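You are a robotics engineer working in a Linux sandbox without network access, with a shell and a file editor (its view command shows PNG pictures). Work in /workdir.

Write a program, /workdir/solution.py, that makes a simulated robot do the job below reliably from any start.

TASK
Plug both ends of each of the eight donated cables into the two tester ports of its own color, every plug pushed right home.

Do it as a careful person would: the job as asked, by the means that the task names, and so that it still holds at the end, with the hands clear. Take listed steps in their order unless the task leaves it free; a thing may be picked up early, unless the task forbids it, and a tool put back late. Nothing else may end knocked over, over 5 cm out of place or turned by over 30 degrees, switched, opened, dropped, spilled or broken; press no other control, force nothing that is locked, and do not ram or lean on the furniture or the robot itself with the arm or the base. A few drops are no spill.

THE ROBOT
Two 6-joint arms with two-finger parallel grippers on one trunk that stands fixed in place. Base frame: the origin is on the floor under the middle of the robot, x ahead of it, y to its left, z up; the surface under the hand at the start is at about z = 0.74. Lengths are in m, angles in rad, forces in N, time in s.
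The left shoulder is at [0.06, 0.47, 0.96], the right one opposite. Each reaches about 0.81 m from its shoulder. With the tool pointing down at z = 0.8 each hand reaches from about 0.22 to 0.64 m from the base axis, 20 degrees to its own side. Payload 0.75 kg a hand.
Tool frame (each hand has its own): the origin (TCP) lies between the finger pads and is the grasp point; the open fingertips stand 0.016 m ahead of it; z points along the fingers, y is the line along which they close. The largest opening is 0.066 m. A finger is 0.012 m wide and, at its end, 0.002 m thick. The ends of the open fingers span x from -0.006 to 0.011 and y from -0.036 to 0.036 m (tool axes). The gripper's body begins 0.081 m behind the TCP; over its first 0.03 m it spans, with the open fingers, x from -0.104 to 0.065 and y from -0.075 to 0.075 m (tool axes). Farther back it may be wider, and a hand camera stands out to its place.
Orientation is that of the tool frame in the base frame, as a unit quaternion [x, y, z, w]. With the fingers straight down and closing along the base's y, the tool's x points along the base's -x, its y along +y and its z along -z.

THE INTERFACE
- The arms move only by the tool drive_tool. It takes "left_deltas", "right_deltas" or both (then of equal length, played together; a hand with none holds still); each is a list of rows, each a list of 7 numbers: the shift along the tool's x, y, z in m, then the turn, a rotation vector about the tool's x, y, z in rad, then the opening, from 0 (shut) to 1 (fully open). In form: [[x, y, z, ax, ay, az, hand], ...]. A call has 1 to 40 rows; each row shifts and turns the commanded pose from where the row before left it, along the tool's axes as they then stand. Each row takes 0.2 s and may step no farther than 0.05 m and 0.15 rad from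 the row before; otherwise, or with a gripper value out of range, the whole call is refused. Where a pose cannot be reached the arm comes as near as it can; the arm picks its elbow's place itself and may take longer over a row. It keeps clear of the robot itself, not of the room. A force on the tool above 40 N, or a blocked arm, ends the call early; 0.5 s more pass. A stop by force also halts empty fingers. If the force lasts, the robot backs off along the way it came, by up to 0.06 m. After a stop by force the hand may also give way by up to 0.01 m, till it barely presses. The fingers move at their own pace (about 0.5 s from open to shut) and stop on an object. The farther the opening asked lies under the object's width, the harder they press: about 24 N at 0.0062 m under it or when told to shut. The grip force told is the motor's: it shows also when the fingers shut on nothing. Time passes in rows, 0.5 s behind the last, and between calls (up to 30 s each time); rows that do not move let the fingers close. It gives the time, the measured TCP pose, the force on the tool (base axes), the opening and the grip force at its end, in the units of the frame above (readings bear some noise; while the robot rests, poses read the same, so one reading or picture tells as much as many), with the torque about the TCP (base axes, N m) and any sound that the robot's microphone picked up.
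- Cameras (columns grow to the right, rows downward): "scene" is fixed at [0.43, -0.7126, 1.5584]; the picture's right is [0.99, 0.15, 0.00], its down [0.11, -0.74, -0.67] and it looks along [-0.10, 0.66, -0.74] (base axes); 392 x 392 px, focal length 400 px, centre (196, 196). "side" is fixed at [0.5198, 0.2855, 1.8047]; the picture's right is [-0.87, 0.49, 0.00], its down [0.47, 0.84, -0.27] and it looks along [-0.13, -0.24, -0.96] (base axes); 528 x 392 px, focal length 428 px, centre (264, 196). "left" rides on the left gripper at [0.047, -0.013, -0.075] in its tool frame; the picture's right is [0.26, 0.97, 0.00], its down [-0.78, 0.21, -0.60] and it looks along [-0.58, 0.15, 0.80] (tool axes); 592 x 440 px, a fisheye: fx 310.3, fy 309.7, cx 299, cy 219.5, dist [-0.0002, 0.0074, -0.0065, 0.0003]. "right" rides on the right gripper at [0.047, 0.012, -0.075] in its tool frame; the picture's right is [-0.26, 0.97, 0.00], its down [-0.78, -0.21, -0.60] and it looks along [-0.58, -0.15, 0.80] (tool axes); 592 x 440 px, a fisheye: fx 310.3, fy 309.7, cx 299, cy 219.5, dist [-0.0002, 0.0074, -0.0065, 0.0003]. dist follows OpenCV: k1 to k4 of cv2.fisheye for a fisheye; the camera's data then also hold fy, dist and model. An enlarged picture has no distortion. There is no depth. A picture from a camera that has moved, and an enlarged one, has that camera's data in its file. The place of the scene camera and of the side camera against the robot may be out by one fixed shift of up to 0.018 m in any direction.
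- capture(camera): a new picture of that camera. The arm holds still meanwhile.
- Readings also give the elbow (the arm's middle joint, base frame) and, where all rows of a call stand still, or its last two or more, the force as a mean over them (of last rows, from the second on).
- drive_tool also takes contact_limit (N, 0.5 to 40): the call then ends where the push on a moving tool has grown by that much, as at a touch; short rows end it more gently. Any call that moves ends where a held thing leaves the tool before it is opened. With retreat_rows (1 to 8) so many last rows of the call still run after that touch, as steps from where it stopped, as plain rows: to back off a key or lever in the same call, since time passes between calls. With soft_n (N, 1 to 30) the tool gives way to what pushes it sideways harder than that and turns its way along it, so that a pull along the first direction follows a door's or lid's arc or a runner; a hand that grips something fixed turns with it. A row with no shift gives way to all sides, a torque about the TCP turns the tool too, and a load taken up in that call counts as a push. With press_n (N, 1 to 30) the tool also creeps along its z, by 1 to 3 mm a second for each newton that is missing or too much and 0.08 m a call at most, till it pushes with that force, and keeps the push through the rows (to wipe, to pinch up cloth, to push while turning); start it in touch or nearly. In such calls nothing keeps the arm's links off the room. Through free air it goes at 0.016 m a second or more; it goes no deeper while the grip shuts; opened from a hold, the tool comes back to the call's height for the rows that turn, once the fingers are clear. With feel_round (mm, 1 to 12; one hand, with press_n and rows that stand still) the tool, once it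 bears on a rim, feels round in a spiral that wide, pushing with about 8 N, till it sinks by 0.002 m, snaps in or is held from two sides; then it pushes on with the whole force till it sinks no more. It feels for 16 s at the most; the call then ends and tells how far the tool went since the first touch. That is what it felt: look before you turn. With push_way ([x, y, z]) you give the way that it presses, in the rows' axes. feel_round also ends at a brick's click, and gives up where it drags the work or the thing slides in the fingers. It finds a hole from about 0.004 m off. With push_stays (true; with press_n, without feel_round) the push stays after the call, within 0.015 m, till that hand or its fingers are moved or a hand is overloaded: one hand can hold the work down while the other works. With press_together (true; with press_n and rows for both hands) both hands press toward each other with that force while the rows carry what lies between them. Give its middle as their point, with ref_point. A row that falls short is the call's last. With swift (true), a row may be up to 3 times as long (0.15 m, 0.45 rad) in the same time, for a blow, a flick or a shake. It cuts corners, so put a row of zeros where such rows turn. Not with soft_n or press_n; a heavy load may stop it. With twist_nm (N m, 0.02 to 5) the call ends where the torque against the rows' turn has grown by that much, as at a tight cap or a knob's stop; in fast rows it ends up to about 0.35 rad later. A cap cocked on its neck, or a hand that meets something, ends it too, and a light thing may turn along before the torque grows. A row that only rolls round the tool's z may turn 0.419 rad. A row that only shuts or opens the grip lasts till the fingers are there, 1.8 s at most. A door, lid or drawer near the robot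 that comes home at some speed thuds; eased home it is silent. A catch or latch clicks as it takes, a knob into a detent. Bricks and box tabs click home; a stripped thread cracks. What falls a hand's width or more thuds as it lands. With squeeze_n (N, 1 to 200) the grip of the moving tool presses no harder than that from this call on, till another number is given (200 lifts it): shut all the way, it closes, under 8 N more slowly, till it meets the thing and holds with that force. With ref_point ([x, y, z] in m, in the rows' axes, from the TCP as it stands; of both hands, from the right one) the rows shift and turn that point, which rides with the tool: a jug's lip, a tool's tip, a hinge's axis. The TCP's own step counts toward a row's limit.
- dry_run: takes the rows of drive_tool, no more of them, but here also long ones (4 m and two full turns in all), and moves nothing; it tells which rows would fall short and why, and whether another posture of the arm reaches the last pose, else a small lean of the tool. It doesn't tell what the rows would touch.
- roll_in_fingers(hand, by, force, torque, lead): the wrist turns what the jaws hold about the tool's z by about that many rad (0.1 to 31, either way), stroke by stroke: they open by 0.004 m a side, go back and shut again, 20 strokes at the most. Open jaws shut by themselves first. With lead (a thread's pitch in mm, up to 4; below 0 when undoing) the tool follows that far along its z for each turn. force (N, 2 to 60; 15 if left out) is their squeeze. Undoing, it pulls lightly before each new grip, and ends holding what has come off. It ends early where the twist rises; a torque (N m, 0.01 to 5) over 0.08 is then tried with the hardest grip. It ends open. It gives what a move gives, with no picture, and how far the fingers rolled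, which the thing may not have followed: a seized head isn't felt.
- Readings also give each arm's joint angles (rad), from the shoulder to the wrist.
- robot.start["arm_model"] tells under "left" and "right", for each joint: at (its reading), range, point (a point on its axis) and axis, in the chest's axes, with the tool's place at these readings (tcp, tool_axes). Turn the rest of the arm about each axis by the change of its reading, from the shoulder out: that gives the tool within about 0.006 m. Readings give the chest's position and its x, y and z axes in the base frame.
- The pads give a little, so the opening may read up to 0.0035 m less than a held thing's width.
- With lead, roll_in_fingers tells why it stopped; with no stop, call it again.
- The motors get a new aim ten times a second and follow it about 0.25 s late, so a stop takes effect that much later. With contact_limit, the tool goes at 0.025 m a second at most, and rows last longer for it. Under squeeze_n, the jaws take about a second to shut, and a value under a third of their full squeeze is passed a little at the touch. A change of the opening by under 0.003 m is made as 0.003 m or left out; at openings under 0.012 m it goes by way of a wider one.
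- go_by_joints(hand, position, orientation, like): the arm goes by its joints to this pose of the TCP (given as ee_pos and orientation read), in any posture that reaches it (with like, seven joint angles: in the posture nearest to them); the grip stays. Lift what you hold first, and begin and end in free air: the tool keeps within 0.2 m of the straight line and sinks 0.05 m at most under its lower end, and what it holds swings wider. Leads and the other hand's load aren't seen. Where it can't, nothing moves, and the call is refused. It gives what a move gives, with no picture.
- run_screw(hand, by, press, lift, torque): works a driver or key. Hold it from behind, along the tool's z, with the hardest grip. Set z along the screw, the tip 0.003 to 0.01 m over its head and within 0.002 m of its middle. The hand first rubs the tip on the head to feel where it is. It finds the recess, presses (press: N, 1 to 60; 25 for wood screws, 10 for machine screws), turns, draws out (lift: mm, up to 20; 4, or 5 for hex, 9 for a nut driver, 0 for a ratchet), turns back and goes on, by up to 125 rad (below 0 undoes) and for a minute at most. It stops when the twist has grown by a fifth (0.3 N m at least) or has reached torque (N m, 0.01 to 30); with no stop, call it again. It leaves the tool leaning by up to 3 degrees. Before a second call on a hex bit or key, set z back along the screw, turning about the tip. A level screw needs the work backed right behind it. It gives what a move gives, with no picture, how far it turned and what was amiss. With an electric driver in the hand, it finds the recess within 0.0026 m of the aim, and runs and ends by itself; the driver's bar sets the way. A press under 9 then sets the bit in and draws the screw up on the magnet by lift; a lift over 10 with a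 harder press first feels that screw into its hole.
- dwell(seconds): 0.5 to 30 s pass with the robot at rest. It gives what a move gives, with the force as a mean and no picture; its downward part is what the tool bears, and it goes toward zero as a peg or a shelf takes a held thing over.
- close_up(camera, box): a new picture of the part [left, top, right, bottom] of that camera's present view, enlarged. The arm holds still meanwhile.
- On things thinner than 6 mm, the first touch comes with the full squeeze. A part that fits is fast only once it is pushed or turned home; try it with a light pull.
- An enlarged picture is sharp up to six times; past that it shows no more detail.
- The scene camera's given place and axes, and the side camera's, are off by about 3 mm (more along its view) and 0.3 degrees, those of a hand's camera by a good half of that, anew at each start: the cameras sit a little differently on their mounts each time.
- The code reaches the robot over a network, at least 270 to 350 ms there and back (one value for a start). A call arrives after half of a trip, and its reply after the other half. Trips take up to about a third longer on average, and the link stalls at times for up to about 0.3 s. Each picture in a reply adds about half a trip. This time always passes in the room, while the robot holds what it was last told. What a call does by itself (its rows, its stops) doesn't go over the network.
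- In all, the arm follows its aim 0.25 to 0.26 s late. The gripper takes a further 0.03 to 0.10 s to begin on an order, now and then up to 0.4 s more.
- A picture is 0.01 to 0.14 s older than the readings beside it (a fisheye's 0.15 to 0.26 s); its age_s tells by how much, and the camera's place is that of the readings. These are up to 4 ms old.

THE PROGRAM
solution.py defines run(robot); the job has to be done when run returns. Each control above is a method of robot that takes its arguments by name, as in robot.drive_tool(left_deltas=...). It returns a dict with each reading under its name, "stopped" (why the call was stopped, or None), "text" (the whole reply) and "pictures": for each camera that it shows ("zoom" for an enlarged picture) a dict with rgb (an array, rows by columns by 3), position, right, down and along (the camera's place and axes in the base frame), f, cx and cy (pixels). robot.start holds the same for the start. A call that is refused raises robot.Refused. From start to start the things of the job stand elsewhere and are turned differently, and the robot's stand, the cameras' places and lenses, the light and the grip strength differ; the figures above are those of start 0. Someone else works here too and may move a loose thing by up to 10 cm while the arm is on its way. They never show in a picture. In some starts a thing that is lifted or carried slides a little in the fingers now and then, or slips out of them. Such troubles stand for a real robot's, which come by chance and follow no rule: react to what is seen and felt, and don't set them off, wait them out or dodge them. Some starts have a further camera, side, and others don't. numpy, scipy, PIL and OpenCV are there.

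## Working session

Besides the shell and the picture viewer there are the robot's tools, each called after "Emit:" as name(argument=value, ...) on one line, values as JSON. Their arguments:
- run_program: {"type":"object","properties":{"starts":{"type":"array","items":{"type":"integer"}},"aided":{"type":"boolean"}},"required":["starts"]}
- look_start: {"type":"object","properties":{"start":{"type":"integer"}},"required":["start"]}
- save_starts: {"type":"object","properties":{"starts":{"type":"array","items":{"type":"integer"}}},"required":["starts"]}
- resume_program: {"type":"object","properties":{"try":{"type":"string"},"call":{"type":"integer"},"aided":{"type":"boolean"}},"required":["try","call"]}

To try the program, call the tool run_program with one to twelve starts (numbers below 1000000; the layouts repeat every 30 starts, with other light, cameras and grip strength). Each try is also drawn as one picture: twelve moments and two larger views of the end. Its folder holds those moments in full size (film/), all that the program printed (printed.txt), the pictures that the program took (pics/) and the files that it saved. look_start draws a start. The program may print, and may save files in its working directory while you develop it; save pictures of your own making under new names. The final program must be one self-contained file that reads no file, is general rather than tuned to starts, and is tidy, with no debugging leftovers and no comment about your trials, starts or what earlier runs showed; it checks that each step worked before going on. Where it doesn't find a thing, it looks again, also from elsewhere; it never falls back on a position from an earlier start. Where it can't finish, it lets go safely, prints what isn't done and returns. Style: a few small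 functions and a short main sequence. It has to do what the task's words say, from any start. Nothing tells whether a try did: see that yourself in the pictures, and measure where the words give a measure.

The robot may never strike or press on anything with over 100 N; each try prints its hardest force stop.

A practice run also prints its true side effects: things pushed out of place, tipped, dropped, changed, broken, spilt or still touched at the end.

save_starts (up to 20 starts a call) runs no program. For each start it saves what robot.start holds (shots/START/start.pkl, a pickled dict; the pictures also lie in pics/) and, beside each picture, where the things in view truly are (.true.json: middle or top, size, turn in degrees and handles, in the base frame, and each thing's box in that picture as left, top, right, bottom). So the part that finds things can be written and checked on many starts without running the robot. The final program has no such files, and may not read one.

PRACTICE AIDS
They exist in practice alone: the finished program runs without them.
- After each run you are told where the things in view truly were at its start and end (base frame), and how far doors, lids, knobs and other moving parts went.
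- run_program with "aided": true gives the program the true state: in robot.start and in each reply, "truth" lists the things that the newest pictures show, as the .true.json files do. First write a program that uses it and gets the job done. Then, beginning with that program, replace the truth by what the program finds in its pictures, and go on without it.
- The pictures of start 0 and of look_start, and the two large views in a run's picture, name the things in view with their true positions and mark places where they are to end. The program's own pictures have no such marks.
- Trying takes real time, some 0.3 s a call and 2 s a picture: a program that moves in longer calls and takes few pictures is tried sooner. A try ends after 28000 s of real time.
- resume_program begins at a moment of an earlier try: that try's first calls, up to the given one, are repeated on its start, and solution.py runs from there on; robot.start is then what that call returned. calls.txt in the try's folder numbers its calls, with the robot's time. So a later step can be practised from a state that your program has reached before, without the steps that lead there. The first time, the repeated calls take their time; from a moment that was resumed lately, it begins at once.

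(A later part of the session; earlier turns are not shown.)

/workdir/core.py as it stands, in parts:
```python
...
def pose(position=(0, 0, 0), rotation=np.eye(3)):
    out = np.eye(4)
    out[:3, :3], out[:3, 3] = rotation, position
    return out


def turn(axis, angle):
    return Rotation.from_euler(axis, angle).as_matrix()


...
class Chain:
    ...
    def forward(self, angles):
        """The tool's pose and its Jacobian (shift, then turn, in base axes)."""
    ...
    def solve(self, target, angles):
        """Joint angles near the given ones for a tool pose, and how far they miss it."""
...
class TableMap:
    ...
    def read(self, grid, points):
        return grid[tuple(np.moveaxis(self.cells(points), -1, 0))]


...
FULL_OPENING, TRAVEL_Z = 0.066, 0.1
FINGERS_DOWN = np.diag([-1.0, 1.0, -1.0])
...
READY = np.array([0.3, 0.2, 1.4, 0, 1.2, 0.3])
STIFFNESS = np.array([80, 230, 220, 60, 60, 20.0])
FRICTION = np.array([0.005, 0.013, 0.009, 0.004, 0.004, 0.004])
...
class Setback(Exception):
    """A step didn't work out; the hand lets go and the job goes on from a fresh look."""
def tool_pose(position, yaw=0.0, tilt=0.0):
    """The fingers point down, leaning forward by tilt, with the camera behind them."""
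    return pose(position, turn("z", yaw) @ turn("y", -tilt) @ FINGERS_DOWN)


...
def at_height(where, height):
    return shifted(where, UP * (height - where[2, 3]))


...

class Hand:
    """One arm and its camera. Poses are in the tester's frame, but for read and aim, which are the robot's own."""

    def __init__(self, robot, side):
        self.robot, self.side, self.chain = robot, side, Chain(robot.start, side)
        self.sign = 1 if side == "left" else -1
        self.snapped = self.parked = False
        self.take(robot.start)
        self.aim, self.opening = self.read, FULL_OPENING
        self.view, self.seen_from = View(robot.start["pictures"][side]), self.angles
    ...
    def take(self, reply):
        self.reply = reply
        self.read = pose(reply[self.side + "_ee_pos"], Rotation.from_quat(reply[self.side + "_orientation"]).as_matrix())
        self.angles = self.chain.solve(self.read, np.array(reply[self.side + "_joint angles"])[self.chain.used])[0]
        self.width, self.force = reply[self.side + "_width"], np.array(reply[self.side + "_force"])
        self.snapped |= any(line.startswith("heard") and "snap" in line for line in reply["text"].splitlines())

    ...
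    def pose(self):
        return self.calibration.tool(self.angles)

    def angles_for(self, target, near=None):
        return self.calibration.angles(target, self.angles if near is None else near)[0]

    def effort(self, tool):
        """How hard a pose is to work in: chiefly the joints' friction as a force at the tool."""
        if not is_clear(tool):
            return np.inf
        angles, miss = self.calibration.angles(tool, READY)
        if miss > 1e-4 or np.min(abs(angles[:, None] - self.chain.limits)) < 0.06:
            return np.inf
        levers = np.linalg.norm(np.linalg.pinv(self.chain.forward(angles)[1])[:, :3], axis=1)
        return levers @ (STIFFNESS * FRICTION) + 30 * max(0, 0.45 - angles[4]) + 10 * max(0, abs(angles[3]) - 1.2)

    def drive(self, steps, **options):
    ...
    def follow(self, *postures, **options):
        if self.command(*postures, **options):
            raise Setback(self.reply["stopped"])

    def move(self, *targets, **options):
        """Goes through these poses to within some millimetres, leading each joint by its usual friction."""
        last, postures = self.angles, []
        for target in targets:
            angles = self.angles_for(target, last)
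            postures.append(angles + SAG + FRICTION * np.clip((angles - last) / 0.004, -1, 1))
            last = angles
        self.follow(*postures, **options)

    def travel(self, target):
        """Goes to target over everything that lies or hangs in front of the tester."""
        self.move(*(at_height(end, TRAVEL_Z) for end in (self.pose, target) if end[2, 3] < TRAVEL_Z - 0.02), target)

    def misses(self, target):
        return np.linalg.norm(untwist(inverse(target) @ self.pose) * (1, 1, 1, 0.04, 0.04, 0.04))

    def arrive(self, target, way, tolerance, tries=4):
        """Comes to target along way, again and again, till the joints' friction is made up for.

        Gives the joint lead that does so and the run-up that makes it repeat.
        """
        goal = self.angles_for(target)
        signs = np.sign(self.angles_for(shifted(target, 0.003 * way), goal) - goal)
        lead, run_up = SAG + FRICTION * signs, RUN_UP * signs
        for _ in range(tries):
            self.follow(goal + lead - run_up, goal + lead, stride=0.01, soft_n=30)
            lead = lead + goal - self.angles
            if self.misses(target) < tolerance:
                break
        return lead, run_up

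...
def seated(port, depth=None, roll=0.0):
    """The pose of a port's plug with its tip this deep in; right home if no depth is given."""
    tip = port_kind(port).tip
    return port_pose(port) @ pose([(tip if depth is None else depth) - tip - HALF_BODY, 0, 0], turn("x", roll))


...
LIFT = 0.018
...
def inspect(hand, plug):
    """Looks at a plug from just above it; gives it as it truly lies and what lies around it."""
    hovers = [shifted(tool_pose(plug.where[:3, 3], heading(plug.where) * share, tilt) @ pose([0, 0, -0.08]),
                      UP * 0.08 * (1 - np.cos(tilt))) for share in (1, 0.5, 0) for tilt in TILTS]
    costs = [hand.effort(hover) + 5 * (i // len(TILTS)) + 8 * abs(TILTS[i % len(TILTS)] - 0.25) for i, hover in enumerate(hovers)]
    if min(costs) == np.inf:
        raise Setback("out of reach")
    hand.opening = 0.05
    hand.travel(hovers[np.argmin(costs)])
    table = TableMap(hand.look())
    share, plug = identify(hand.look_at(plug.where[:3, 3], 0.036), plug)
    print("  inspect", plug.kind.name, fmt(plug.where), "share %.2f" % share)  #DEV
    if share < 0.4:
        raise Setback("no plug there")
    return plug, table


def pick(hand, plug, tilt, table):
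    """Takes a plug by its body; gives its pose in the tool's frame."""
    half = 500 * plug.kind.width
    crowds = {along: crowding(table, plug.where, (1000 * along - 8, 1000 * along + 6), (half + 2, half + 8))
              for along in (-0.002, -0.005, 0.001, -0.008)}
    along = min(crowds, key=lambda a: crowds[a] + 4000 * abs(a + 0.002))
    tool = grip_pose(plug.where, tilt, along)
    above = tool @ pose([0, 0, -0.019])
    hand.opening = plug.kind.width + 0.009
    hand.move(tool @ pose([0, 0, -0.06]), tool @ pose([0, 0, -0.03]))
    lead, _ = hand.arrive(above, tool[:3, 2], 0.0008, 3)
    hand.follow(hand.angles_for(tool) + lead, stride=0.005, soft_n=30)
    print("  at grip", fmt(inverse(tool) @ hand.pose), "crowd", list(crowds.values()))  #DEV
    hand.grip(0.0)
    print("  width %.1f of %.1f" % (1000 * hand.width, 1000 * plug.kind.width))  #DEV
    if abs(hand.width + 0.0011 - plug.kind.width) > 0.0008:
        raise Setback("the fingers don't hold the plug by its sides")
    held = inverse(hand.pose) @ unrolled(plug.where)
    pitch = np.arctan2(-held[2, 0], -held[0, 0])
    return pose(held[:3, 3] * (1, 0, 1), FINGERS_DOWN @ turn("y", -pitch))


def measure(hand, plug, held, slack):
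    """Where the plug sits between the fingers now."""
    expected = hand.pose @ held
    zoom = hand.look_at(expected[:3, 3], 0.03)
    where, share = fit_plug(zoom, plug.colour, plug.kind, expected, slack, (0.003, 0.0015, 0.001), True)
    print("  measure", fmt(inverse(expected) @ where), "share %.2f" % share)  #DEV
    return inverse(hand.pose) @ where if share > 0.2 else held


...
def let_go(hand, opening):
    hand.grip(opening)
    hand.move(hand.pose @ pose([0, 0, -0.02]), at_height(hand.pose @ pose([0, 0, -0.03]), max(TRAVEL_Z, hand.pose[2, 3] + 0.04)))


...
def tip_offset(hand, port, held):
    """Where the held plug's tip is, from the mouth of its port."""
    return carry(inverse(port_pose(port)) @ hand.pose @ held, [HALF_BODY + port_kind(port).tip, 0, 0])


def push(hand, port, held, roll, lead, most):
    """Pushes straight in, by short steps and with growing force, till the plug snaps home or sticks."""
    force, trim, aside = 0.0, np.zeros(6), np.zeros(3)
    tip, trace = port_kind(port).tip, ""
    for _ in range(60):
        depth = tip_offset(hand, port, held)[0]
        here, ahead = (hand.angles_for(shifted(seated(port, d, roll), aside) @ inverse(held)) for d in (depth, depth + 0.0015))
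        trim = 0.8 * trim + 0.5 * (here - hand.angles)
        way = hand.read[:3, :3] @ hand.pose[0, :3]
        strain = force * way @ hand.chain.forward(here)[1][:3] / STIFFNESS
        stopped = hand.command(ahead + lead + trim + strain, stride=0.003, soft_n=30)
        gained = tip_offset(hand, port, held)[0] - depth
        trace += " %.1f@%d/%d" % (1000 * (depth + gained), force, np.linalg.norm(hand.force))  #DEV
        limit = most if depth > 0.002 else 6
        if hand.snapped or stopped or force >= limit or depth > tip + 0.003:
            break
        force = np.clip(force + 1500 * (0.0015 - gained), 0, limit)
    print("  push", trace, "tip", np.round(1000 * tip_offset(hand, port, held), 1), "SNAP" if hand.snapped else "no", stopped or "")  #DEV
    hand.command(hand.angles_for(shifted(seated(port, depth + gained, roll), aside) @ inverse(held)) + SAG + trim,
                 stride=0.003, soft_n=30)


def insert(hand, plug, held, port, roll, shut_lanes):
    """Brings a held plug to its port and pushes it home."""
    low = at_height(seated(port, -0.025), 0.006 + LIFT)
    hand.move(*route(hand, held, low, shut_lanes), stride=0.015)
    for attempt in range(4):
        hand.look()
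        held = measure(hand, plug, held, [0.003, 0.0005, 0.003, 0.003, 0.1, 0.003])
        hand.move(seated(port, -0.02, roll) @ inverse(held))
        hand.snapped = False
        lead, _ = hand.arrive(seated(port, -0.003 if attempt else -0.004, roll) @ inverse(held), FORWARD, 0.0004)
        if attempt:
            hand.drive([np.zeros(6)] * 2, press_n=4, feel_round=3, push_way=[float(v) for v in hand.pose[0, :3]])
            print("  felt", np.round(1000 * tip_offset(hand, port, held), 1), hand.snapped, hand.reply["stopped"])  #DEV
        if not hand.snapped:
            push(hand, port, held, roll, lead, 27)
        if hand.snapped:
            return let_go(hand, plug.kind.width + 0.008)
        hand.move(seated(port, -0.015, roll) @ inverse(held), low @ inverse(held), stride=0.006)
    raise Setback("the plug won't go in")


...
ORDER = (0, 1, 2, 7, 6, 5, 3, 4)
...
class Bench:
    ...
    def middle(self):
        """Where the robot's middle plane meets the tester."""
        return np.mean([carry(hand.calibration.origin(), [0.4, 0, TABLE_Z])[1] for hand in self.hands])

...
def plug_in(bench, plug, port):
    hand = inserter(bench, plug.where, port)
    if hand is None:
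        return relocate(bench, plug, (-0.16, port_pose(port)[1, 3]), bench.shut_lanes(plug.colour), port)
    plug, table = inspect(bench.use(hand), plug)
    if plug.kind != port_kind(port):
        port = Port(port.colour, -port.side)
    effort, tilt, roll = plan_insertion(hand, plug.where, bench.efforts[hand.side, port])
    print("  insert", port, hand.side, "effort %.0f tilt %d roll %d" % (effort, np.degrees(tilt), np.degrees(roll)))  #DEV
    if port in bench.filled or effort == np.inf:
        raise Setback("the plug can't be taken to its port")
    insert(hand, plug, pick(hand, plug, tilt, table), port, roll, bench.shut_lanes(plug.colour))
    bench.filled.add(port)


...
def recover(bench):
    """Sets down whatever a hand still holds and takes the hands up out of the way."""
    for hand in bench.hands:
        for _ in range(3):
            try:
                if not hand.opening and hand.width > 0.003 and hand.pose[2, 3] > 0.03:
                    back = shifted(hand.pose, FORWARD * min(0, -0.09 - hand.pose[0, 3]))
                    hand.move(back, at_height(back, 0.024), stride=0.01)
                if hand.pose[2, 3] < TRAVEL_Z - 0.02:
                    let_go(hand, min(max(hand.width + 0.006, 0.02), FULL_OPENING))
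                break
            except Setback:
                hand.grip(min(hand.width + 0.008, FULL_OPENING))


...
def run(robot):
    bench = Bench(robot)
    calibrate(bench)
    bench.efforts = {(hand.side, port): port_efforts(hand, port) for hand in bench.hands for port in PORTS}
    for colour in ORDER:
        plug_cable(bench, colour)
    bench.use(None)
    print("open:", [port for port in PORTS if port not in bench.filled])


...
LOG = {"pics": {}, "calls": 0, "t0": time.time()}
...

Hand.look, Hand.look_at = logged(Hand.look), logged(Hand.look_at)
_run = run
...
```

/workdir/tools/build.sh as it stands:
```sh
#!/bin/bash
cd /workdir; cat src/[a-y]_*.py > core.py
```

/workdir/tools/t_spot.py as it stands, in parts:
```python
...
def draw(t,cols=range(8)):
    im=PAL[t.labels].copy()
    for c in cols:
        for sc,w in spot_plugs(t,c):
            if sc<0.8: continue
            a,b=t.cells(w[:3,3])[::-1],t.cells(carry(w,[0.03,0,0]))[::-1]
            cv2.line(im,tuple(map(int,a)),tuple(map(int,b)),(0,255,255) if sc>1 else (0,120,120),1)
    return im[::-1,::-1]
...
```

```bash
cd /workdir; python3 - <<'E'
s=open('src/d_hand.py').read()
s=s.replace('''        if miss > 1e-4 or np.min(abs(angles[:, None] - self.chain.limits)) < 0.06:
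            return np.inf
        levers = np.linalg.norm(np.linalg.pinv(self.chain.forward(angles)[1])[:, :3], axis=1)
        return levers @ (STIFFNESS * FRICTION) + 30 * max(0, 0.45 - angles[4]) + 10 * max(0, abs(angles[3]) - 1.2)
''','''        if miss > 1e-4 or not is_upright(angles) or angles[2] > 2.8 or abs(angles[5]) > 2.9:
            return np.inf
        levers = np.linalg.norm(np.linalg.pinv(self.chain.forward(angles)[1])[:, :3], axis=1)
        return levers @ (STIFFNESS * FRICTION) + 30 * max(0, 0.45 - angles[4])
''')
s=s.replace('''class Hand:
''','''def is_upright(angles):
    """Whether the wrist is bent its usual way, in which the arm also keeps clear of its own stand."""
    return angles[4] > 0.18 and abs(angles[3]) < (1.1 if angles[2] > 2.2 else 1.7)


class Hand:
''')
s=s.replace('''        self.follow(*postures, **options)

''','''        self.follow(*postures, **options)
        if self.misses(targets[-1]) > 0.02:
            raise Setback("the arm fell short")

    def straighten(self, target):
        """Goes to target by the joints, into the usual posture."""
        angles = self.angles_for(target, READY)
        tool, like = self.chain.forward(angles)[0], np.zeros(7)
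        like[self.chain.used] = angles
        self.take(self.robot.go_by_joints(hand=self.side, position=tool[:3, 3].tolist(), like=like.tolist(),
                                          orientation=Rotation.from_matrix(tool[:3, :3]).as_quat().tolist()))
        self.aim = tool

''')
s=s.replace('''            lead = lead + goal - self.angles
            if self.misses''','''            lead = lead + goal - self.angles
            print("   arrive", np.round(1000 * (self.pose[:3, 3] - target[:3, 3]), 1), np.round(1000 * (self.angles - goal), 1), signs)  #DEV
            if self.misses''')
open('src/d_hand.py','w').write(s)

s=open('src/f_act.py').read()
s=s.replace('''"crowd", list(crowds.values()))''','''"crowd", *crowds.values())''')
s=s.replace('''    return pose(held[:3, 3] * (1, 0, 1), FINGERS_DOWN @ turn("y", -pitch))
''','''    held = pose(held[:3, 3] * (1, 0, 1), FINGERS_DOWN @ turn("y", -pitch))
    return measure(hand, plug, held, [0.003, 0.001, 1e-4, 0.003, 0.005, 0.003]) if exact else held
''').replace("def pick(hand, plug, tilt, table):","def pick(hand, plug, tilt, table, exact=False):")
s=s.replace('''    print("  measure", fmt''','''    draw(plug.kind, expected, where)  #DEV
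    print("  measure", fmt''')
s=s.replace('''    if share < 0.4:''','''    draw(plug.kind, plug.where)  #DEV
    if share < 0.4:''')
s=s.replace('''trace += " %.1f@%d/%d" % (1000 * (depth + gained), force, np.linalg.norm(hand.force))''','''trace += " %.1f,%.1f,%.1f@%d/%d" % (*(1000 * tip_offset(hand, port, held)), force, np.linalg.norm(hand.force))''')
s=s.replace('''    low = at_height(seated(port, -0.025), 0.006 + LIFT)
''','''    low = at_height(seated(port, -0.025 if held[2, 0] < 0.5 else -0.045), 0.021)
''')
s=s.replace("[0.003, 0.0005, 0.003, 0.003, 0.1, 0.003])","[0.0005, 0.0003, 0.0005, 0.003, 0.1, 0.003])")
s=s.replace('''        if attempt:
            hand.drive''','''        if attempt and not plug.kind.round:
            hand.drive''').replace("-0.003 if attempt else -0.004","-0.003 if attempt else -0.006")
open('src/f_act.py','w').write(s)

s=open('src/g_job.py').read()
s=s.replace("insert(hand, plug, pick(hand, plug, tilt, table), port","insert(hand, plug, pick(hand, plug, tilt, table, True), port")
s=s.replace('''                    let_go(hand, min(max(hand.width + 0.006, 0.02), FULL_OPENING))
''','''                    let_go(hand, min(max(hand.width + 0.006, 0.02), FULL_OPENING))
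                if hand.angles[4] < 0 or abs(hand.angles[3]) > 1.7:
                    hand.move(at_height(hand.pose, 0.2))
                    hand.straighten(tool_pose([-0.2, bench.middle() + 0.33 * hand.sign, 0.25]))
''')
s=s.replace("for colour in ORDER:\n","for colour in LOG.get('order', ORDER):\n")
open('src/g_job.py','w').write(s)

s=open('src/y_dev.py').read()
s=s.replace('''Hand.look, Hand''','''def draw(kind, *wheres):
    LOG["pics"][max(LOG["pics"])]["draw"] = [(kind, w, c) for w, c in zip(wheres[::-1], ((0, 255, 255), (255, 0, 255)))]


_drive = Hand.drive


def drive(hand, steps, **options):
    before = hand.angles
    out = _drive(hand, steps, **options)
    LOG.setdefault("drives", []).append(dict(call=LOG["calls"], side=hand.side, before=before, aim=hand.chain.solve(hand.aim, hand.angles)[0],
        angles=hand.angles, force=hand.force, options=options, rows=len(steps), t=hand.reply["time_s"], real=time.time(), pose=hand.pose, width=hand.width, stopped=out))
    return out


Hand.drive = drive
Hand.look, Hand''')
open('src/y_dev.py','w').write(s)
E
bash tools/build.sh; cat > solution.py <<'E'
import sys; sys.path[:0]=['/workdir']
from core import *
LOG['order']=(2,5,3)
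E
```

```text
(no output)
```

Emit:
run_program(starts=[2,3,0])

```text
start 2: the program crashed; ended at 503 s after 287 calls; force stops 1, the hardest at 40 N; side effects: none; picture: runs/019_start2/film.png
truly, at the start (base frame, m): red cable middle [0.394, 0.255, 0.743]; red plug middle [0.497, 0.263, 0.745], turned -98.0 degrees; red plug middle [0.484, 0.219, 0.745], turned -98.0 degrees; blue cable middle [0.322, 0.341, 0.743]; blue plug middle [0.417, 0.365, 0.747], turned -89.0 degrees; blue plug middle [0.423, 0.32, 0.747], turned -89.0 degrees; yellow cable middle [0.357, 0.163, 0.743]; yellow plug middle [0.458, 0.18, 0.746], turned -93.0 degrees; yellow plug middle [0.45, 0.136, 0.746], turned -93.0 degrees; green cable middle [0.368, -0.016, 0.743]; green plug middle [0.463, 0.007, 0.746], turned -90.0 degrees; green plug middle [0.468, -0.038, 0.746], turned -90.0 degrees; orange cable middle [0.313, 0.058, 0.743]; orange plug middle [0.424, 0.094, 0.747], turned -78.0 degrees; orange plug middle [0.411, 0.056, 0.747], turned -76.0 degrees; white cable middle [0.366, -0.118, 0.743]
truly, at the end (base frame, m): red cable middle [0.394, 0.255, 0.743]; red plug middle [0.497, 0.263, 0.745], turned -98.0 degrees; red plug middle [0.484, 0.219, 0.745], turned -98.0 degrees; blue cable middle [0.322, 0.341, 0.743]; blue plug middle [0.417, 0.365, 0.747], turned -89.0 degrees; blue plug middle [0.423, 0.32, 0.747], turned -89.0 degrees; yellow cable middle [0.442, 0.242, 0.765]; yellow plug middle [0.529, 0.188, 0.792], turned -91.0 degrees; yellow plug middle [0.468, 0.158, 0.746], turned -140.0 degrees; green cable middle [0.368, -0.016, 0.743]; green plug middle [0.463, 0.007, 0.746], turned -90.0 degrees; green plug middle [0.469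, -0.037, 0.746], turned -90.0 degrees; orange cable middle [0.313, 0.058, 0.743]; orange plug middle [0.424, 0.094, 0.747], turned -78.0 degrees; orange plug middle [0.411, 0.056, 0.747], turned -76.0 degrees; white cable middle [0.438, -0.102, 0.776]
 at grip [-0.7  0.1 -0.5  0.1 -0.1  0.1] crowd 68 40 88 24
  width 12.8 of 14.0
  measure [ 1.4  0.   0.1 -0.  -0.5  0. ] share 0.27
  measure [-0.1  0.1  0.4  0.  -0.8 -0. ] share 0.38
   arrive [-2.3  2.1 -4.8] [ 6.9 12.9 -8.9  0.3  8.6  1.3] [-1.  1. -1.  1.  1. -1.]
   arrive [-0.4  0.2  1. ] [ 0.2 -2.9  1.   4.2  0.4  3.4] [-1.  1. -1.  1.  1. -1.]
   arrive [ 0.5 -0.3 -1.5] [ -3.3   2.3  -1.5   9.4  -4.8 -14.1] [-1.  1. -1.  1.  1. -1.]
   arrive [0.1 0.8 1.1] [  3.1   0.4  -1.8 -10.1   4.4   9.3] [-1.  1. -1.  1.  1. -1.]
  push  -3.9,-0.7,0.0@0/7 -3.2,0.1,-1.9@0/10 0.4,-3.9,-1.1@1/10 0.6,0.6,-1.5@0/9 0.6,1.1,-1.5@1/11 0.7,1.1,-1.5@4/10 0.8,1.5,-1.7@6/7 tip [ 0.8  1.5 -1.7] no 
  measure [-0.7 -0.1 -0.8 -0.   0.   0. ] share 0.40
   arrive [ 0.7  3.7 -5. ] [  4.1  21.7 -25.2   6.    9.4  -3.1] [-1.  1. -1.  1.  1. -1.]
   arrive [-0.3 -0.6 -0.4] [ -1.9  -0.8  -0.   11.6   0.2 -11.5] [-1.  1. -1.  1.  1. -1.]
   arrive [-0.5  0.9  0.3] [  3.   -0.2   1.8 -10.4  -0.7  10.2] [-1.  1. -1.  1.  1. -1.]
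   arrive [ 0.5 -0.8 -0.2] [-1.4 -0.4  2.2 -3.2 -2.1  3.2] [-1.  1. -1.  1.  1. -1.]
  felt [ 2.5  1.1 -1.5] False None
  push  2.8,1.4,-1.5@0/16 4.0,1.5,-0.6@1/16 4.2,2.1,-1.4@2/17 4.3,2.1,-1.5@4/20 4.4,2.0,-1.6@6/16 4.6,2.0,-1.7@8/20 8.3,1.1,-1.2@10/23 tip [ 8.3  1.1 -1.2] SNAP 
green t=495 call 283 real 602
  SETBACK the arm fell short
green t=499 call 284 real 603
  SETBACK the arm fell short
green t=500 call 285 real 604
  SETBACK the arm fell short
Traceback (most recent call last):
  File "/workdir/core.py", line 1192, in run
    _run(Counted(robot))
    ~~~~^^^^^^^^^^^^^^^^
  File "/workdir/core.py", line 1116, in run
    bench.use(None)
    ~~~~~~~~~^^^^^^
  File "/workdir/core.py", line 950, in use
    other.travel(tool_pose([-0.2, self.middle() + 0.33 * other.sign, 0.25]))
    ~~~~~~~~~~~~^^^^^^^^^^^^^^^^^^^^^^^^^^^^^^^^^^^^^^^^^^^^^^^^^^^^^^^^^^^^
  File "/workdir/core.py", line 677, in travel
    self.move(*(at_height(end, TRAVEL_Z) for end in (self.pose, target) if end[2, 3] < TRAVEL_Z - 0.02), target)
    ~~~~~~~~~^^^^^^^^^^^^^^^^^^^^^^^^^^^^^^^^^^^^^^^^^^^^^^^^^^^^^^^^^^^^^^^^^^^^^^^^^^^^^^^^^^^^^^^^^^^^^^^^^^^
  File "/workdir/core.py", line 664, in move
    raise Setback("the arm fell short")
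core.Setback: the arm fell short

start 3: the program crashed; ended at 416 s after 248 calls; force stops 0; side effects: none; picture: runs/019_start3/film.png
truly, at the start (base frame, m): red cable middle [0.329, 0.213, 0.743]; red plug middle [0.433, 0.222, 0.745], turned -97.0 degrees; red plug middle [0.42, 0.178, 0.745], turned -97.0 degrees; blue cable middle [0.344, 0.341, 0.743]; blue plug middle [0.441, 0.355, 0.747], turned -95.0 degrees; blue plug middle [0.443, 0.31, 0.747], turned -95.0 degrees; yellow cable middle [0.323, 0.099, 0.743]; yellow plug middle [0.417, 0.139, 0.746], turned -79.0 degrees; yellow plug middle [0.419, 0.093, 0.746], turned -79.0 degrees; green cable middle [0.285, -0.054, 0.743]; green plug middle [0.384, -0.058, 0.746], turned -106.0 degrees; green plug middle [0.375, -0.103, 0.746], turned -107.0 degrees; orange cable middle [0.27, 0.019, 0.743]; orange plug middle [0.379, 0.038, 0.747], turned -90.0 degrees; orange plug middle [0.373, -0.007, 0.747], turned -92.0 degrees; white cable middle [0.356, -0.161, 0.743]
truly, at the end (base frame, m): red cable middle [0.329, 0.213, 0.743]; red plug middle [0.433, 0.222, 0.745], turned -97.0 degrees; red plug middle [0.42, 0.178, 0.745], turned -97.0 degrees; blue cable middle [0.344, 0.341, 0.743]; blue plug middle [0.441, 0.355, 0.747], turned -95.0 degrees; blue plug middle [0.443, 0.31, 0.747], turned -95.0 degrees; yellow cable middle [0.388, 0.114, 0.775]; yellow plug middle [0.482, 0.138, 0.792], turned -90.0 degrees; yellow plug middle [0.483, 0.093, 0.792], turned -90.0 degrees; green cable middle [0.285, -0.054, 0.743]; green plug middle [0.384, -0.058, 0.746], turned -106.0 degrees; green plug middle [0.375, -0.103, 0.746], turned -107.0 degrees; orange cable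 middle [0.27, 0.019, 0.743]; orange plug middle [0.379, 0.038, 0.747], turned -90.0 degrees; orange plug middle [0.373, -0.007, 0.747], turned -92.0 degrees; white cable middle [0.389, -0.152, 0.775]
ve [ 0.2  0.2 -0. ] [ 0.6  1.4 -4.2  7.   6.1 -8.8] [-1.  1. -1. -1. -1.  1.]
  at grip [ 0.6  0.5  0.1  0.2 -0.  -0. ] crowd 0 0 0 0
  width 13.0 of 14.0
  measure [ 1.   0.3  0.1 -0.  -0.5  0. ] share 0.38
  measure [ 0.1  0.   0.5  0.  -0.8 -0. ] share 0.38
   arrive [2.3 2.  2.7] [ -0.5   2.5 -15.5   8.7   9.8  -9.8] [-1.  1. -1.  1.  1. -1.]
   arrive [-0.1  0.6 -0.2] [ 0.5  0.6 -0.2  0.8 -1.8 -0.4] [-1.  1. -1.  1.  1. -1.]
   arrive [ 0.8 -0.4  0.6] [-0.3  1.4 -4.9 -0.1  7.1 -1.1] [-1.  1. -1.  1.  1. -1.]
   arrive [-0.4  0.  -0. ] [-0.7 -3.1  6.8 -1.7 -9.5  2.5] [-1.  1. -1.  1.  1. -1.]
  push  -4.6,-0.2,-0.1@0/9 -3.9,0.7,-0.2@0/8 -0.6,-2.3,-0.6@1/6 0.6,-0.4,-0.5@0/11 0.7,-0.2,-0.5@0/12 1.5,0.8,-0.7@2/7 1.7,1.0,-0.8@3/8 1.8,1.1,-0.8@5/12 2.4,1.3,-1.0@6/8 tip [ 2.4  1.3 -1. ] no 
  measure [-0.4  0.   0.1  0.  -2.8 -0. ] share 0.36
   arrive [2.2 4.4 2.6] [  3.3   7.9 -25.6   8.8  16.9  -4.5] [-1.  1. -1.  1.  1. -1.]
   arrive [-0.6 -1.2 -0.2] [-1.7 -3.5  7.5  0.8 -5.6 -2.9] [-1.  1. -1.  1.  1. -1.]
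   arrive [ 0.4  0.4 -0. ] [-0.4  2.4 -5.3  4.5  4.5 -2.9] [-1.  1. -1.  1.  1. -1.]
   arrive [ 0.2 -0.3  0.8] [-0.4 -1.8  0.7 -1.1  0.3 -2.1] [-1.  1. -1.  1.  1. -1.]
  felt [ 3.1  1.6 -1.3] False None
  push  3.9,1.6,-1.4@0/21 6.7,1.8,-1.1@1/17 tip [ 6.7  1.8 -1.1] SNAP 
green t=409 call 244 real 505
  SETBACK the arm fell short
green t=412 call 245 real 506
  SETBACK the arm fell short
green t=413 call 246 real 507
  SETBACK the arm fell short
Traceback (most recent call last):
  File "/workdir/core.py", line 1192, in run
    _run(Counted(robot))
    ~~~~^^^^^^^^^^^^^^^^
  File "/workdir/core.py", line 1116, in run
    bench.use(None)
    ~~~~~~~~~^^^^^^
  File "/workdir/core.py", line 950, in use
    other.travel(tool_pose([-0.2, self.middle() + 0.33 * other.sign, 0.25]))
    ~~~~~~~~~~~~^^^^^^^^^^^^^^^^^^^^^^^^^^^^^^^^^^^^^^^^^^^^^^^^^^^^^^^^^^^^
  File "/workdir/core.py", line 677, in travel
    self.move(*(at_height(end, TRAVEL_Z) for end in (self.pose, target) if end[2, 3] < TRAVEL_Z - 0.02), target)
    ~~~~~~~~~^^^^^^^^^^^^^^^^^^^^^^^^^^^^^^^^^^^^^^^^^^^^^^^^^^^^^^^^^^^^^^^^^^^^^^^^^^^^^^^^^^^^^^^^^^^^^^^^^^^
  File "/workdir/core.py", line 664, in move
    raise Setback("the arm fell short")
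core.Setback: the arm fell short

start 0: the program crashed; ended at 829 s after 502 calls; force stops 2, the hardest at 45 N; side effects: none; picture: runs/019_start0/film.png
truly, at the start (base frame, m): red cable middle [0.286, 0.201, 0.743]; red plug middle [0.386, 0.23, 0.745], turned -86.0 degrees; red plug middle [0.382, 0.185, 0.745], turned -86.0 degrees; blue cable middle [0.327, 0.289, 0.743]; blue plug middle [0.396, 0.358, 0.747], turned -58.0 degrees; blue plug middle [0.425, 0.323, 0.747], turned -58.0 degrees; yellow cable middle [0.35, 0.147, 0.743]; yellow plug middle [0.447, 0.177, 0.746], turned -85.0 degrees; yellow plug middle [0.445, 0.132, 0.746], turned -85.0 degrees; green cable middle [0.306, -0.05, 0.743]; green plug middle [0.4, -0.025, 0.746], turned -88.0 degrees; green plug middle [0.408, -0.069, 0.746], turned -88.0 degrees; orange cable middle [0.302, 0.032, 0.743]; orange plug middle [0.41, 0.058, 0.747], turned -87.0 degrees; orange plug middle [0.406, 0.013, 0.747], turned -87.0 degrees; white cable middle [0.296, -0.175, 0.743]
truly, at the end (base frame, m): red cable middle [0.286, 0.201, 0.743]; red plug middle [0.386, 0.23, 0.745], turned -86.0 degrees; red plug middle [0.382, 0.185, 0.745], turned -86.0 degrees; blue cable middle [0.327, 0.289, 0.743]; blue plug middle [0.396, 0.358, 0.747], turned -58.0 degrees; blue plug middle [0.425, 0.323, 0.747], turned -58.0 degrees; yellow cable middle [0.388, 0.115, 0.775]; yellow plug middle [0.482, 0.138, 0.792], turned -90.0 degrees; yellow plug middle [0.482, 0.093, 0.792], turned -91.0 degrees; green cable middle [0.373, 0.027, 0.761]; green plug middle [0.48, 0.047, 0.792], turned -90.0 degrees; green plug middle [0.438, -0.064, 0.746], turned -126.0 degrees; orange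 cable middle [0.186, 0.034, 0.742]; orange plug middle [0.297, 0.066, 0.748], turned -80.0 degrees; orange plug middle [0.283, 0.04, 0.748], turned -71.0 degrees; white cable middle [0.389, -0.153, 0.775]
-0.   -0.    1.5] share 0.96
  insert Port(colour=3, side=1) left effort 31 tilt 45 roll 0
   arrive [-1.1 -3.5 -0. ] [  3.1   4.8 -10.3   2.3  -2.3  -2.5] [-1.  1. -1. -1. -1. -1.]
   arrive [-1.4 -0.3 -0.1] [ 1.1 -4.4  7.8  0.4 -7.5 -2.3] [-1.  1. -1. -1. -1. -1.]
   arrive [-0.2  0.4 -0.1] [ 0.3  0.3 -0.8  2.   3.2 -1.1] [-1.  1. -1. -1. -1. -1.]
  at grip [-0.4 -1.7  0.2  0.4  0.2 -0.1] crowd 0 0 0 0
  width 20.0 of 21.0
  measure [ 1.2  1.   0.2  0.1 -0.8 -0. ] share 0.55
  measure [-0.3  0.2 -0.   0.1 -0.3 -0. ] share 0.56
   arrive [-2.7 -4.4 -3.8] [  2.7   5.5  -2.6  11.9 -18.2  -5.8] [-1.  1. -1.  1. -1. -1.]
   arrive [-0.1 -0.3  0.4] [ 1.6  1.7 -4.5  1.9  6.4  0.3] [-1.  1. -1.  1. -1. -1.]
   arrive [0.1 0.6 0.1] [-1.3 -1.8  2.5  1.3 -2.2  0.2] [-1.  1. -1.  1. -1. -1.]
   arrive [0.2 0.  0.3] [-0.  -0.1 -0.3 -1.1  0.7 -0.4] [-1.  1. -1.  1. -1. -1.]
  push  -4.9,-0.8,-0.3@0/11 -1.6,1.7,-0.4@0/9 0.4,-1.2,-0.7@0/11 0.9,-1.7,-0.4@0/8 0.6,-1.6,-0.5@1/12 0.7,-1.6,-0.8@4/6 0.8,-1.8,-0.9@6/7 tip [ 0.8 -1.8 -0.9] no 
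  measure [-0.3 -0.1 -0.3  0.1 -0.1 -0. ] share 0.56
   arrive [-3.4 -5.3 -3. ] [  5.    6.1  -7.9  19.2 -11.6 -11.6] [-1.  1. -1.  1. -1. -1.]
   arrive [-0.  -0.3 -0. ] [ 1.4  1.4 -1.  -4.8  2.   5. ] [-1.  1. -1.  1. -1. -1.]
  felt [ 4.7  0.  -1.2] False None
  push  4.8,0.1,-1.2@0/26 7.6,0.1,-1.1@2/20 9.8,0.1,-1.5@0/20 tip [ 9.8  0.1 -1.5] SNAP 
  SETBACK the arm fell short
green t=821 call 500 real 912
  SETBACK the arm fell short
Traceback (most recent call last):
  File "/workdir/core.py", line 1192, in run
    _run(Counted(robot))
    ~~~~^^^^^^^^^^^^^^^^
  File "/workdir/core.py", line 1116, in run
    bench.use(None)
    ~~~~~~~~~^^^^^^
  File "/workdir/core.py", line 950, in use
    other.travel(tool_pose([-0.2, self.middle() + 0.33 * other.sign, 0.25]))
    ~~~~~~~~~~~~^^^^^^^^^^^^^^^^^^^^^^^^^^^^^^^^^^^^^^^^^^^^^^^^^^^^^^^^^^^^
  File "/workdir/core.py", line 677, in travel
    self.move(*(at_height(end, TRAVEL_Z) for end in (self.pose, target) if end[2, 3] < TRAVEL_Z - 0.02), target)
    ~~~~~~~~~^^^^^^^^^^^^^^^^^^^^^^^^^^^^^^^^^^^^^^^^^^^^^^^^^^^^^^^^^^^^^^^^^^^^^^^^^^^^^^^^^^^^^^^^^^^^^^^^^^^
  File "/workdir/core.py", line 664, in move
    raise Setback("the arm fell short")
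core.Setback: the arm fell short
```

```bash
cd /workdir; nproc; for s in 2 3 0; do echo == $s; stat -c '%y' runs/019_start$s/log.pkl; grep -v arrive runs/019_start$s/printed.txt | cut -c1-330 | grep -v '^  File\|^    \|fits' ; done | head -150
```

```text
2
== 2
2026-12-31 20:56:26.330108658 +0000
yellow t=35 call 22 real 35
 survey 2 red(-56 188 -7) red(-43 232 -7) blu(-120 293 7) yel(-94 105 0) yel(-83 150 0) ora(-128 61 7) ora(-139 24 15)
 spread
  inspect small jack [-96.6 106.1   6.2   0.   -0.   -2.6] share 0.91
  to [-102.5   97.5] left tilt 20
  at grip [ 0.2 -0.3  0.4 -0.1  0.2 -0. ] crowd 0 0 0 0
  width 10.9 of 12.2
yellow t=66 call 39 real 66
 survey 2 red(-56 188 -7) red(-42 232 -7) blu(-120 293 7) yel(-94 97 0) yel(-85 150 0) ora(-126 61 7) ora(-141 23 15)
  inspect small jack [-88.5 150.9   6.2   0.   -0.   -2.5] share 0.91
  insert Port(colour=2, side=1) left effort 28 tilt 29 roll 0
  at grip [ 0.9  0.3  0.2  0.  -0.   0.2] crowd 0 0 0 0
  width 10.9 of 12.2
  measure [ 0.7  0.5  0.1 -0.  -0.4 -0. ] share 0.30
  measure [-0.5 -0.   0.1 -0.  -0.1 -0. ] share 0.29
  push  -4.3,-0.7,-0.3@0/7 -2.8,-0.3,-0.4@0/7 -1.7,0.5,0.1@0/8 0.3,-0.1,0.7@0/7 0.7,0.0,0.3@0/12 2.9,0.4,0.2@1/9 3.6,0.4,-0.6@0/13 3.7,0.5,-0.7@1/14 5.7,0.5,-0.6@3/11 6.2,0.5,-0.7@3/14 7.1,0.5,-0.9@4/16 7.4,0.6,-0.9@5/17 7.8,0.5,-0.8@7/17 8.5,0.5,-0.5@9/15 8.6,0.5,-0.6@10/18 10.2,0.6,-0.6@12/17 10.2,0.6,-0.7@12/26 11.3,0.6,-0.6@
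  SETBACK stopped in row 4 (left hand): the force on the tool passed its limit at 40 N (the readings are from after the stop); the commanded pose is now the measured one
yellow t=134 call 87 real 176
 survey 4 red(-56 188 -7) red(-44 232 -7) blu(-120 290 0) yel(-71 77 -37) yel(-167 202 -157) gre(-79 -22 0) ora(-128 61 7) ora(-139 23 15)
  inspect small jack [-161.3  203.9    6.1    0.     0.  -150.8] share 0.18
  SETBACK no plug there
yellow t=156 call 98 real 199
 survey 6 red(-56 188 -7) red(-44 232 -7) blu(-120 290 0) blu(-126 334 0) yel(-73 78 -37) yel(-83 88 -29) gre(-79 -22 0) ora(-139 24 15) ora(-128 61 7)
  inspect small jack [-79.1  83.    6.1   0.   -0.  -38.2] share 0.59
  insert Port(colour=2, side=1) left effort 28 tilt 29 roll 0
  at grip [-0.6  0.6  0.3 -0.2  0.2 -0.1] crowd 4 4 4 0
  width 10.9 of 12.2
  measure [ 4.1  0.8  0.1 -0.  -0.3 -0. ] share 0.30
  measure [ 0.1  0.3  1.3 -0.  -1.4 -0.1] share 0.28
  push  -8.2,-9.4,2.4@0/16 -8.3,-9.3,1.9@1/17 -8.2,-9.2,1.8@3/16 -8.1,-9.1,1.8@5/18 -8.1,-9.2,1.8@6/20 tip [-8.1 -9.2  1.8] no 
  measure [-0.8 -0.2 -0.2 -0.  -2.3 -0.1] share 0.28
  push  -4.6,-9.4,2.9@0/16 -4.6,-9.2,2.7@1/15 -4.8,-8.8,2.9@4/18 -4.7,-8.7,2.9@6/22 tip [-4.7 -8.7  2.9] no 
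  measure [-0.  -0.1  0.5 -0.  -0.4 -0.1] share 0.25
  push  -4.7,-9.5,3.3@0/15 -4.6,-9.5,3.1@1/15 -4.3,-9.3,3.0@3/16 -3.9,-9.3,2.9@4/18 -3.7,-9.2,3.0@6/18 tip [-3.7 -9.2  3. ] no 
  measure [-0.2 -0.2  0.1 -0.  -0.5 -0.1] share 0.25
  push  -6.2,-9.7,2.3@0/15 -6.2,-9.4,2.2@1/15 -5.9,-9.7,2.2@3/17 -5.8,-9.6,2.2@5/17 -5.7,-9.5,2.4@6/19 tip [-5.7 -9.5  2.4] no 
  SETBACK the plug won't go in
white t=313 call 180 real 444
 survey 2 gre(-73 -67 0) gre(-89 -23 -150) ora(-139 25 15) ora(-127 63 15) whi(-91 -106 7) whi(-76 -149 7) pur(-119 -300 -7) pin(-126 -213 -7) pin(-126 -258 -7)
 spread
  inspect USB-C [ -94.8 -105.8    5.2    0.    -0.    12.4] share 0.94
  to [-102.5 -105. ] right tilt 40
  at grip [ 0.3 -0.4  0.2 -0.2  0.  -0.2] crowd 0 0 0 0
  width 12.8 of 14.0
white t=342 call 196 real 462
 survey 2 gre(-73 -67 0) gre(-87 -23 -150) ora(-139 25 15) ora(-127 64 15) whi(-98 -102 7) whi(-76 -148 15) pur(-120 -300 -7) pin(-126 -213 -7) pin(-125 -258 -7)
  inspect USB-C [ -79.3 -148.3    5.2    0.    -0.    12.3] share 0.94
  insert Port(colour=5, side=-1) right effort 29 tilt 45 roll 0
  at grip [-0.3 -0.7  0.7 -0.   0.3  0.3] crowd 0 0 0 0
  width 12.8 of 14.0
  measure [ 2.5 -0.5  0.2 -0.  -0.7  0. ] share 0.36
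  measure [-0.4  0.3  0.1  0.  -1.7 -0. ] share 0.34
  push  -3.9,-0.6,-0.2@0/6 -2.1,-0.2,-0.1@0/9 0.1,-0.1,0.1@0/11 1.6,0.2,-0.3@0/11 1.8,0.3,-0.3@0/10 2.8,0.5,-0.0@1/13 2.9,0.5,-0.1@2/14 3.1,0.6,-0.2@4/13 3.3,0.7,-0.4@6/15 4.6,0.6,-0.3@8/11 4.8,0.5,-0.5@8/18 5.0,0.4,-0.4@10/21 6.0,0.3,-0.6@12/20 7.9,0.0,-0.6@13/19 tip [ 7.9  0.  -0.6] SNAP 
white t=399 call 235 real 513
 survey 2 gre(-87 -23 -150) gre(-72 -67 0) ora(-140 25 15) ora(-127 64 15) whi(-60 -87 29) pur(-119 -300 -7) pin(-127 -258 -7) pin(-125 -215 -7)
  inspect USB-C [-64.2 -87.7   5.1   0.   -0.   33.2] share 0.80
  insert Port(colour=5, side=1) right effort 32 tilt 40 roll 0
  at grip [-0.7  0.1 -0.5  0.1 -0.1  0.1] crowd 68 40 88 24
  width 12.8 of 14.0
  measure [ 1.4  0.   0.1 -0.  -0.5  0. ] share 0.27
  measure [-0.1  0.1  0.4  0.  -0.8 -0. ] share 0.38
  push  -3.9,-0.7,0.0@0/7 -3.2,0.1,-1.9@0/10 0.4,-3.9,-1.1@1/10 0.6,0.6,-1.5@0/9 0.6,1.1,-1.5@1/11 0.7,1.1,-1.5@4/10 0.8,1.5,-1.7@6/7 tip [ 0.8  1.5 -1.7] no 
  measure [-0.7 -0.1 -0.8 -0.   0.   0. ] share 0.40
  felt [ 2.5  1.1 -1.5] False None
  push  2.8,1.4,-1.5@0/16 4.0,1.5,-0.6@1/16 4.2,2.1,-1.4@2/17 4.3,2.1,-1.5@4/20 4.4,2.0,-1.6@6/16 4.6,2.0,-1.7@8/20 8.3,1.1,-1.2@10/23 tip [ 8.3  1.1 -1.2] SNAP 
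green t=495 call 283 real 602
  SETBACK the arm fell short
green t=499 call 284 real 603
  SETBACK the arm fell short
green t=500 call 285 real 604
  SETBACK the arm fell short
Traceback (most recent call last):
core.Setback: the arm fell short
== 3
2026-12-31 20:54:50.189274701 +0000
yellow t=35 call 22 real 38
 survey 2 red(-69 197 -7) red(-57 242 -7) yel(-75 112 7) yel(-76 159 15) gre(-108 -40 -22) ora(-122 57 0) ora(-129 13 -7)
 spread
  inspect small jack [-77.1 113.6   6.2   0.   -0.   10.9] share 0.90
  to [-102.5   97.5] left tilt 25
  at grip [ 0.6  0.2 -0.1  0.  -0.  -0.3] crowd 0 0 0 0
  width 11.1 of 12.2
yellow t=67 call 39 real 69
 survey 2 red(-70 197 -7) red(-57 242 -7) yel(-96 92 0) yel(-79 157 7) gre(-108 -39 -22) ora(-123 57 0) ora(-128 13 -7)
  inspect small jack [-81.6 158.5   6.2  -0.   -0.    6.5] share 0.90
  insert Port(colour=2, side=1) left effort 28 tilt 29 roll 0
  at grip [ 0.6  0.1 -0.8 -0.   0.  -0.1] crowd 0 0 0 0
  width 10.8 of 12.2
  measure [ 1.4  0.7  0.1 -0.  -0.5 -0. ] share 0.30
  measure [-0.6  0.1  0.6 -0.  -1.5 -0. ] share 0.29
  push  -4.9,-0.4,0.4@0/8 -3.5,0.0,-0.0@0/8 -1.3,0.1,0.7@0/6 1.1,-0.4,1.0@0/5 1.2,-0.1,0.2@0/12 1.4,0.1,0.2@1/15 1.5,0.1,0.1@3/11 5.4,1.1,1.0@6/11 tip [5.4 1.1 1. ] no 
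  measure [-0.6 -0.1  0.3 -0.  -0.7 -0. ] share 0.28
  push  -1.3,0.2,-0.2@0/8 0.4,0.1,0.5@0/9 1.0,-0.4,0.0@0/9 1.1,-0.4,-0.1@1/12 1.1,-0.5,-0.2@3/9 5.4,1.0,0.7@5/8 6.0,1.1,0.7@1/13 8.4,1.0,0.5@2/13 8.7,0.7,0.2@1/16 9.3,0.9,-0.1@3/18 10.5,0.9,-0.2@4/11 10.7,1.0,-0.3@5/17 10.8,0.9,-0.5@7/20 11.0,0.8,-0.6@9/21 12.3,0.8,-0.6@11/23 13.7,0.9,-0.5@11/16 tip [13.7  0.9 -0.5] SNAP 
yellow t=150 call 95 real 203
 survey 2 red(-69 197 -7) red(-57 242 -7) yel(-74 72 -37) gre(-108 -39 -22) ora(-123 57 0) ora(-128 13 -7)
  inspect small jack [-77.6  74.5   6.2  -0.   -0.  -38. ] share 0.90
  insert Port(colour=2, side=-1) left effort 29 tilt 29 roll 0
  at grip [-0.8 -0.4  0.   0.2 -0.2  0.3] crowd 0 0 0 0
  width 11.1 of 12.2
  measure [ 0.   0.9  0.1 -0.  -0.3 -0. ] share 0.29
  measure [-0.5 -0.2  0.3 -0.  -0.7 -0. ] share 0.29
  push  -4.6,-1.3,-0.7@0/9 -3.4,0.0,-0.8@0/7 -0.7,1.5,-0.3@0/8 0.8,-0.4,0.2@0/11 0.7,-0.3,0.1@0/13 0.8,-0.5,-0.0@2/13 3.9,0.7,0.7@4/13 4.7,0.4,0.2@2/16 4.8,0.5,0.1@3/15 6.3,0.4,-0.1@5/15 7.5,0.4,-0.0@5/17 7.9,0.3,-0.2@5/14 8.4,0.4,-0.5@7/17 8.7,0.4,-0.5@8/19 9.5,0.6,-0.5@10/20 9.5,0.6,-0.4@11/25 9.7,0.5,-0.5@13/23 9.8,0.5,-0.7@1
white t=221 call 141 real 295
 survey 2 gre(-117 -83 -15) gre(-109 -38 -15) ora(-129 14 0) ora(-122 60 0) whi(-41 -124 0) whi(-38 -170 0) pur(-103 -304 -7) pin(-139 -260 -7) pin(-142 -215 -7)
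 spread
  inspect USB-C [ -45.5 -123.2    5.2   -0.    -0.    -4. ] share 0.94
  to [-102.5 -120. ] right tilt 20
  at grip [ 0.2 -0.3 -0.2 -0.1  0.  -0.4] crowd 0 0 0 0
  width 12.7 of 14.0
white t=252 call 158 real 324
 survey 2 gre(-117 -83 -15) gre(-109 -38 -15) ora(-129 14 0) ora(-122 60 0) whi(-92 -117 15) whi(-56 -170 7) pur(-102 -304 -7) pin(-139 -260 -7) pin(-142 -215 -7)
  inspect USB-C [ -60.6 -169.     5.2    0.    -0.    10. ] share 0.94
  insert Port(colour=5, side=-1) right effort 27 tilt 25 roll 0
  at grip [-0.2 -0.5  0.5  0.   0.1  0.4] crowd 0 0 0 0
  width 12.7 of 14.0
  measure [ 1.5  0.1  0.1 -0.  -0.5  0. ] share 0.37
  measure [-0.2 -0.1  0.4  0.  -0.8  0. ] share 0.37
  push  -4.8,-0.4,0.4@0/7 -4.3,-0.2,-0.0@0/9 0.3,-2.1,0.9@1/8 0.4,-1.1,-1.4@0/12 0.2,0.4,-1.9@2/9 0.3,0.6,-2.2@4/8 0.5,1.1,-2.4@6/7 tip [ 0.5  1.1 -2.4] no 
  measure [-0.5 -0.4  0.1  0.  -0.1  0. ] share 0.35
  felt [ 6.1  0.6 -0.7] True stopped in row 2 (right hand): it sank and bears again, or is held from two sides; the commanded pose is now the measured one
white t=322 call 198 real 417
 survey 2 gre(-117 -83 -15) gre(-109 -38 -15) ora(-129 14 0) ora(-122 60 0) whi(-43 -87 22) pur(-102 -304 -7) pin(-139 -260 -7) pin(-142 -215 -7)
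  inspect USB-C [-47.5 -88.5   5.1   0.   -0.   23.9] share 0.94
  insert Port(colour=5, side=1) right effort 28 tilt 29 roll 0
  at grip [ 0.6  0.5  0.1  0.2 -0.  -0. ] crowd 0 0 0 0
  width 13.0 of 14.0
  measure [ 1.   0.3  0.1 -0.  -0.5  0. ] share 0.38
  measure [ 0.1  0.   0.5  0.  -0.8 -0. ] share 0.38
  push  -4.6,-0.2,-0.1@0/9 -3.9,0.7,-0.2@0/8 -0.6,-2.3,-0.6@1/6 0.6,-0.4,-0.5@0/11 0.7,-0.2,-0.5@0/12 1.5,0.8,-0.7@2/7 1.7,1.0,-0.8@3/8 1.8,1.1,-0.8@5/12 2.4,1.3,-1.0@6/8 tip [ 2.4  1.3 -1. ] no 
  measure [-0.4  0.   0.1  0.  -2.8 -0. ] share 0.36
  felt [ 3.1  1.6 -1.3] False None
  push  3.9,1.6,-1.4@0/21 6.7,1.8,-1.1@1/17 tip [ 6.7  1.8 -1.1] SNAP 
green t=409 call 244 real 505
  SETBACK the arm fell short
green t=412 call 245 real 506
  SETBACK the arm fell short
green t=413 call 246 real 507
  SETBACK the arm fell short
Traceback (most recent call last):
core.Setback: the arm fell short
== 0
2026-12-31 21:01:36.387055252 +0000
yellow t=36 call 22 real 38
 survey 2 red(-105 251 7) red(-109 206 7) yel(-48 151 7) yel(-45 196 7) gre(-92 -5 0) gre(-85 -48 0) ora(-96 32 0) ora(-90 77 0)
 spread
  inspect small jack [-51.4 152.3   6.2   0.   -0.    5.1] share 0.90
  to [-102.5  112.5] left tilt 20
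  at grip [ 0.4 -0.5 -0.4 -0.1  0.  -0. ] crowd 0 0 0 0
```

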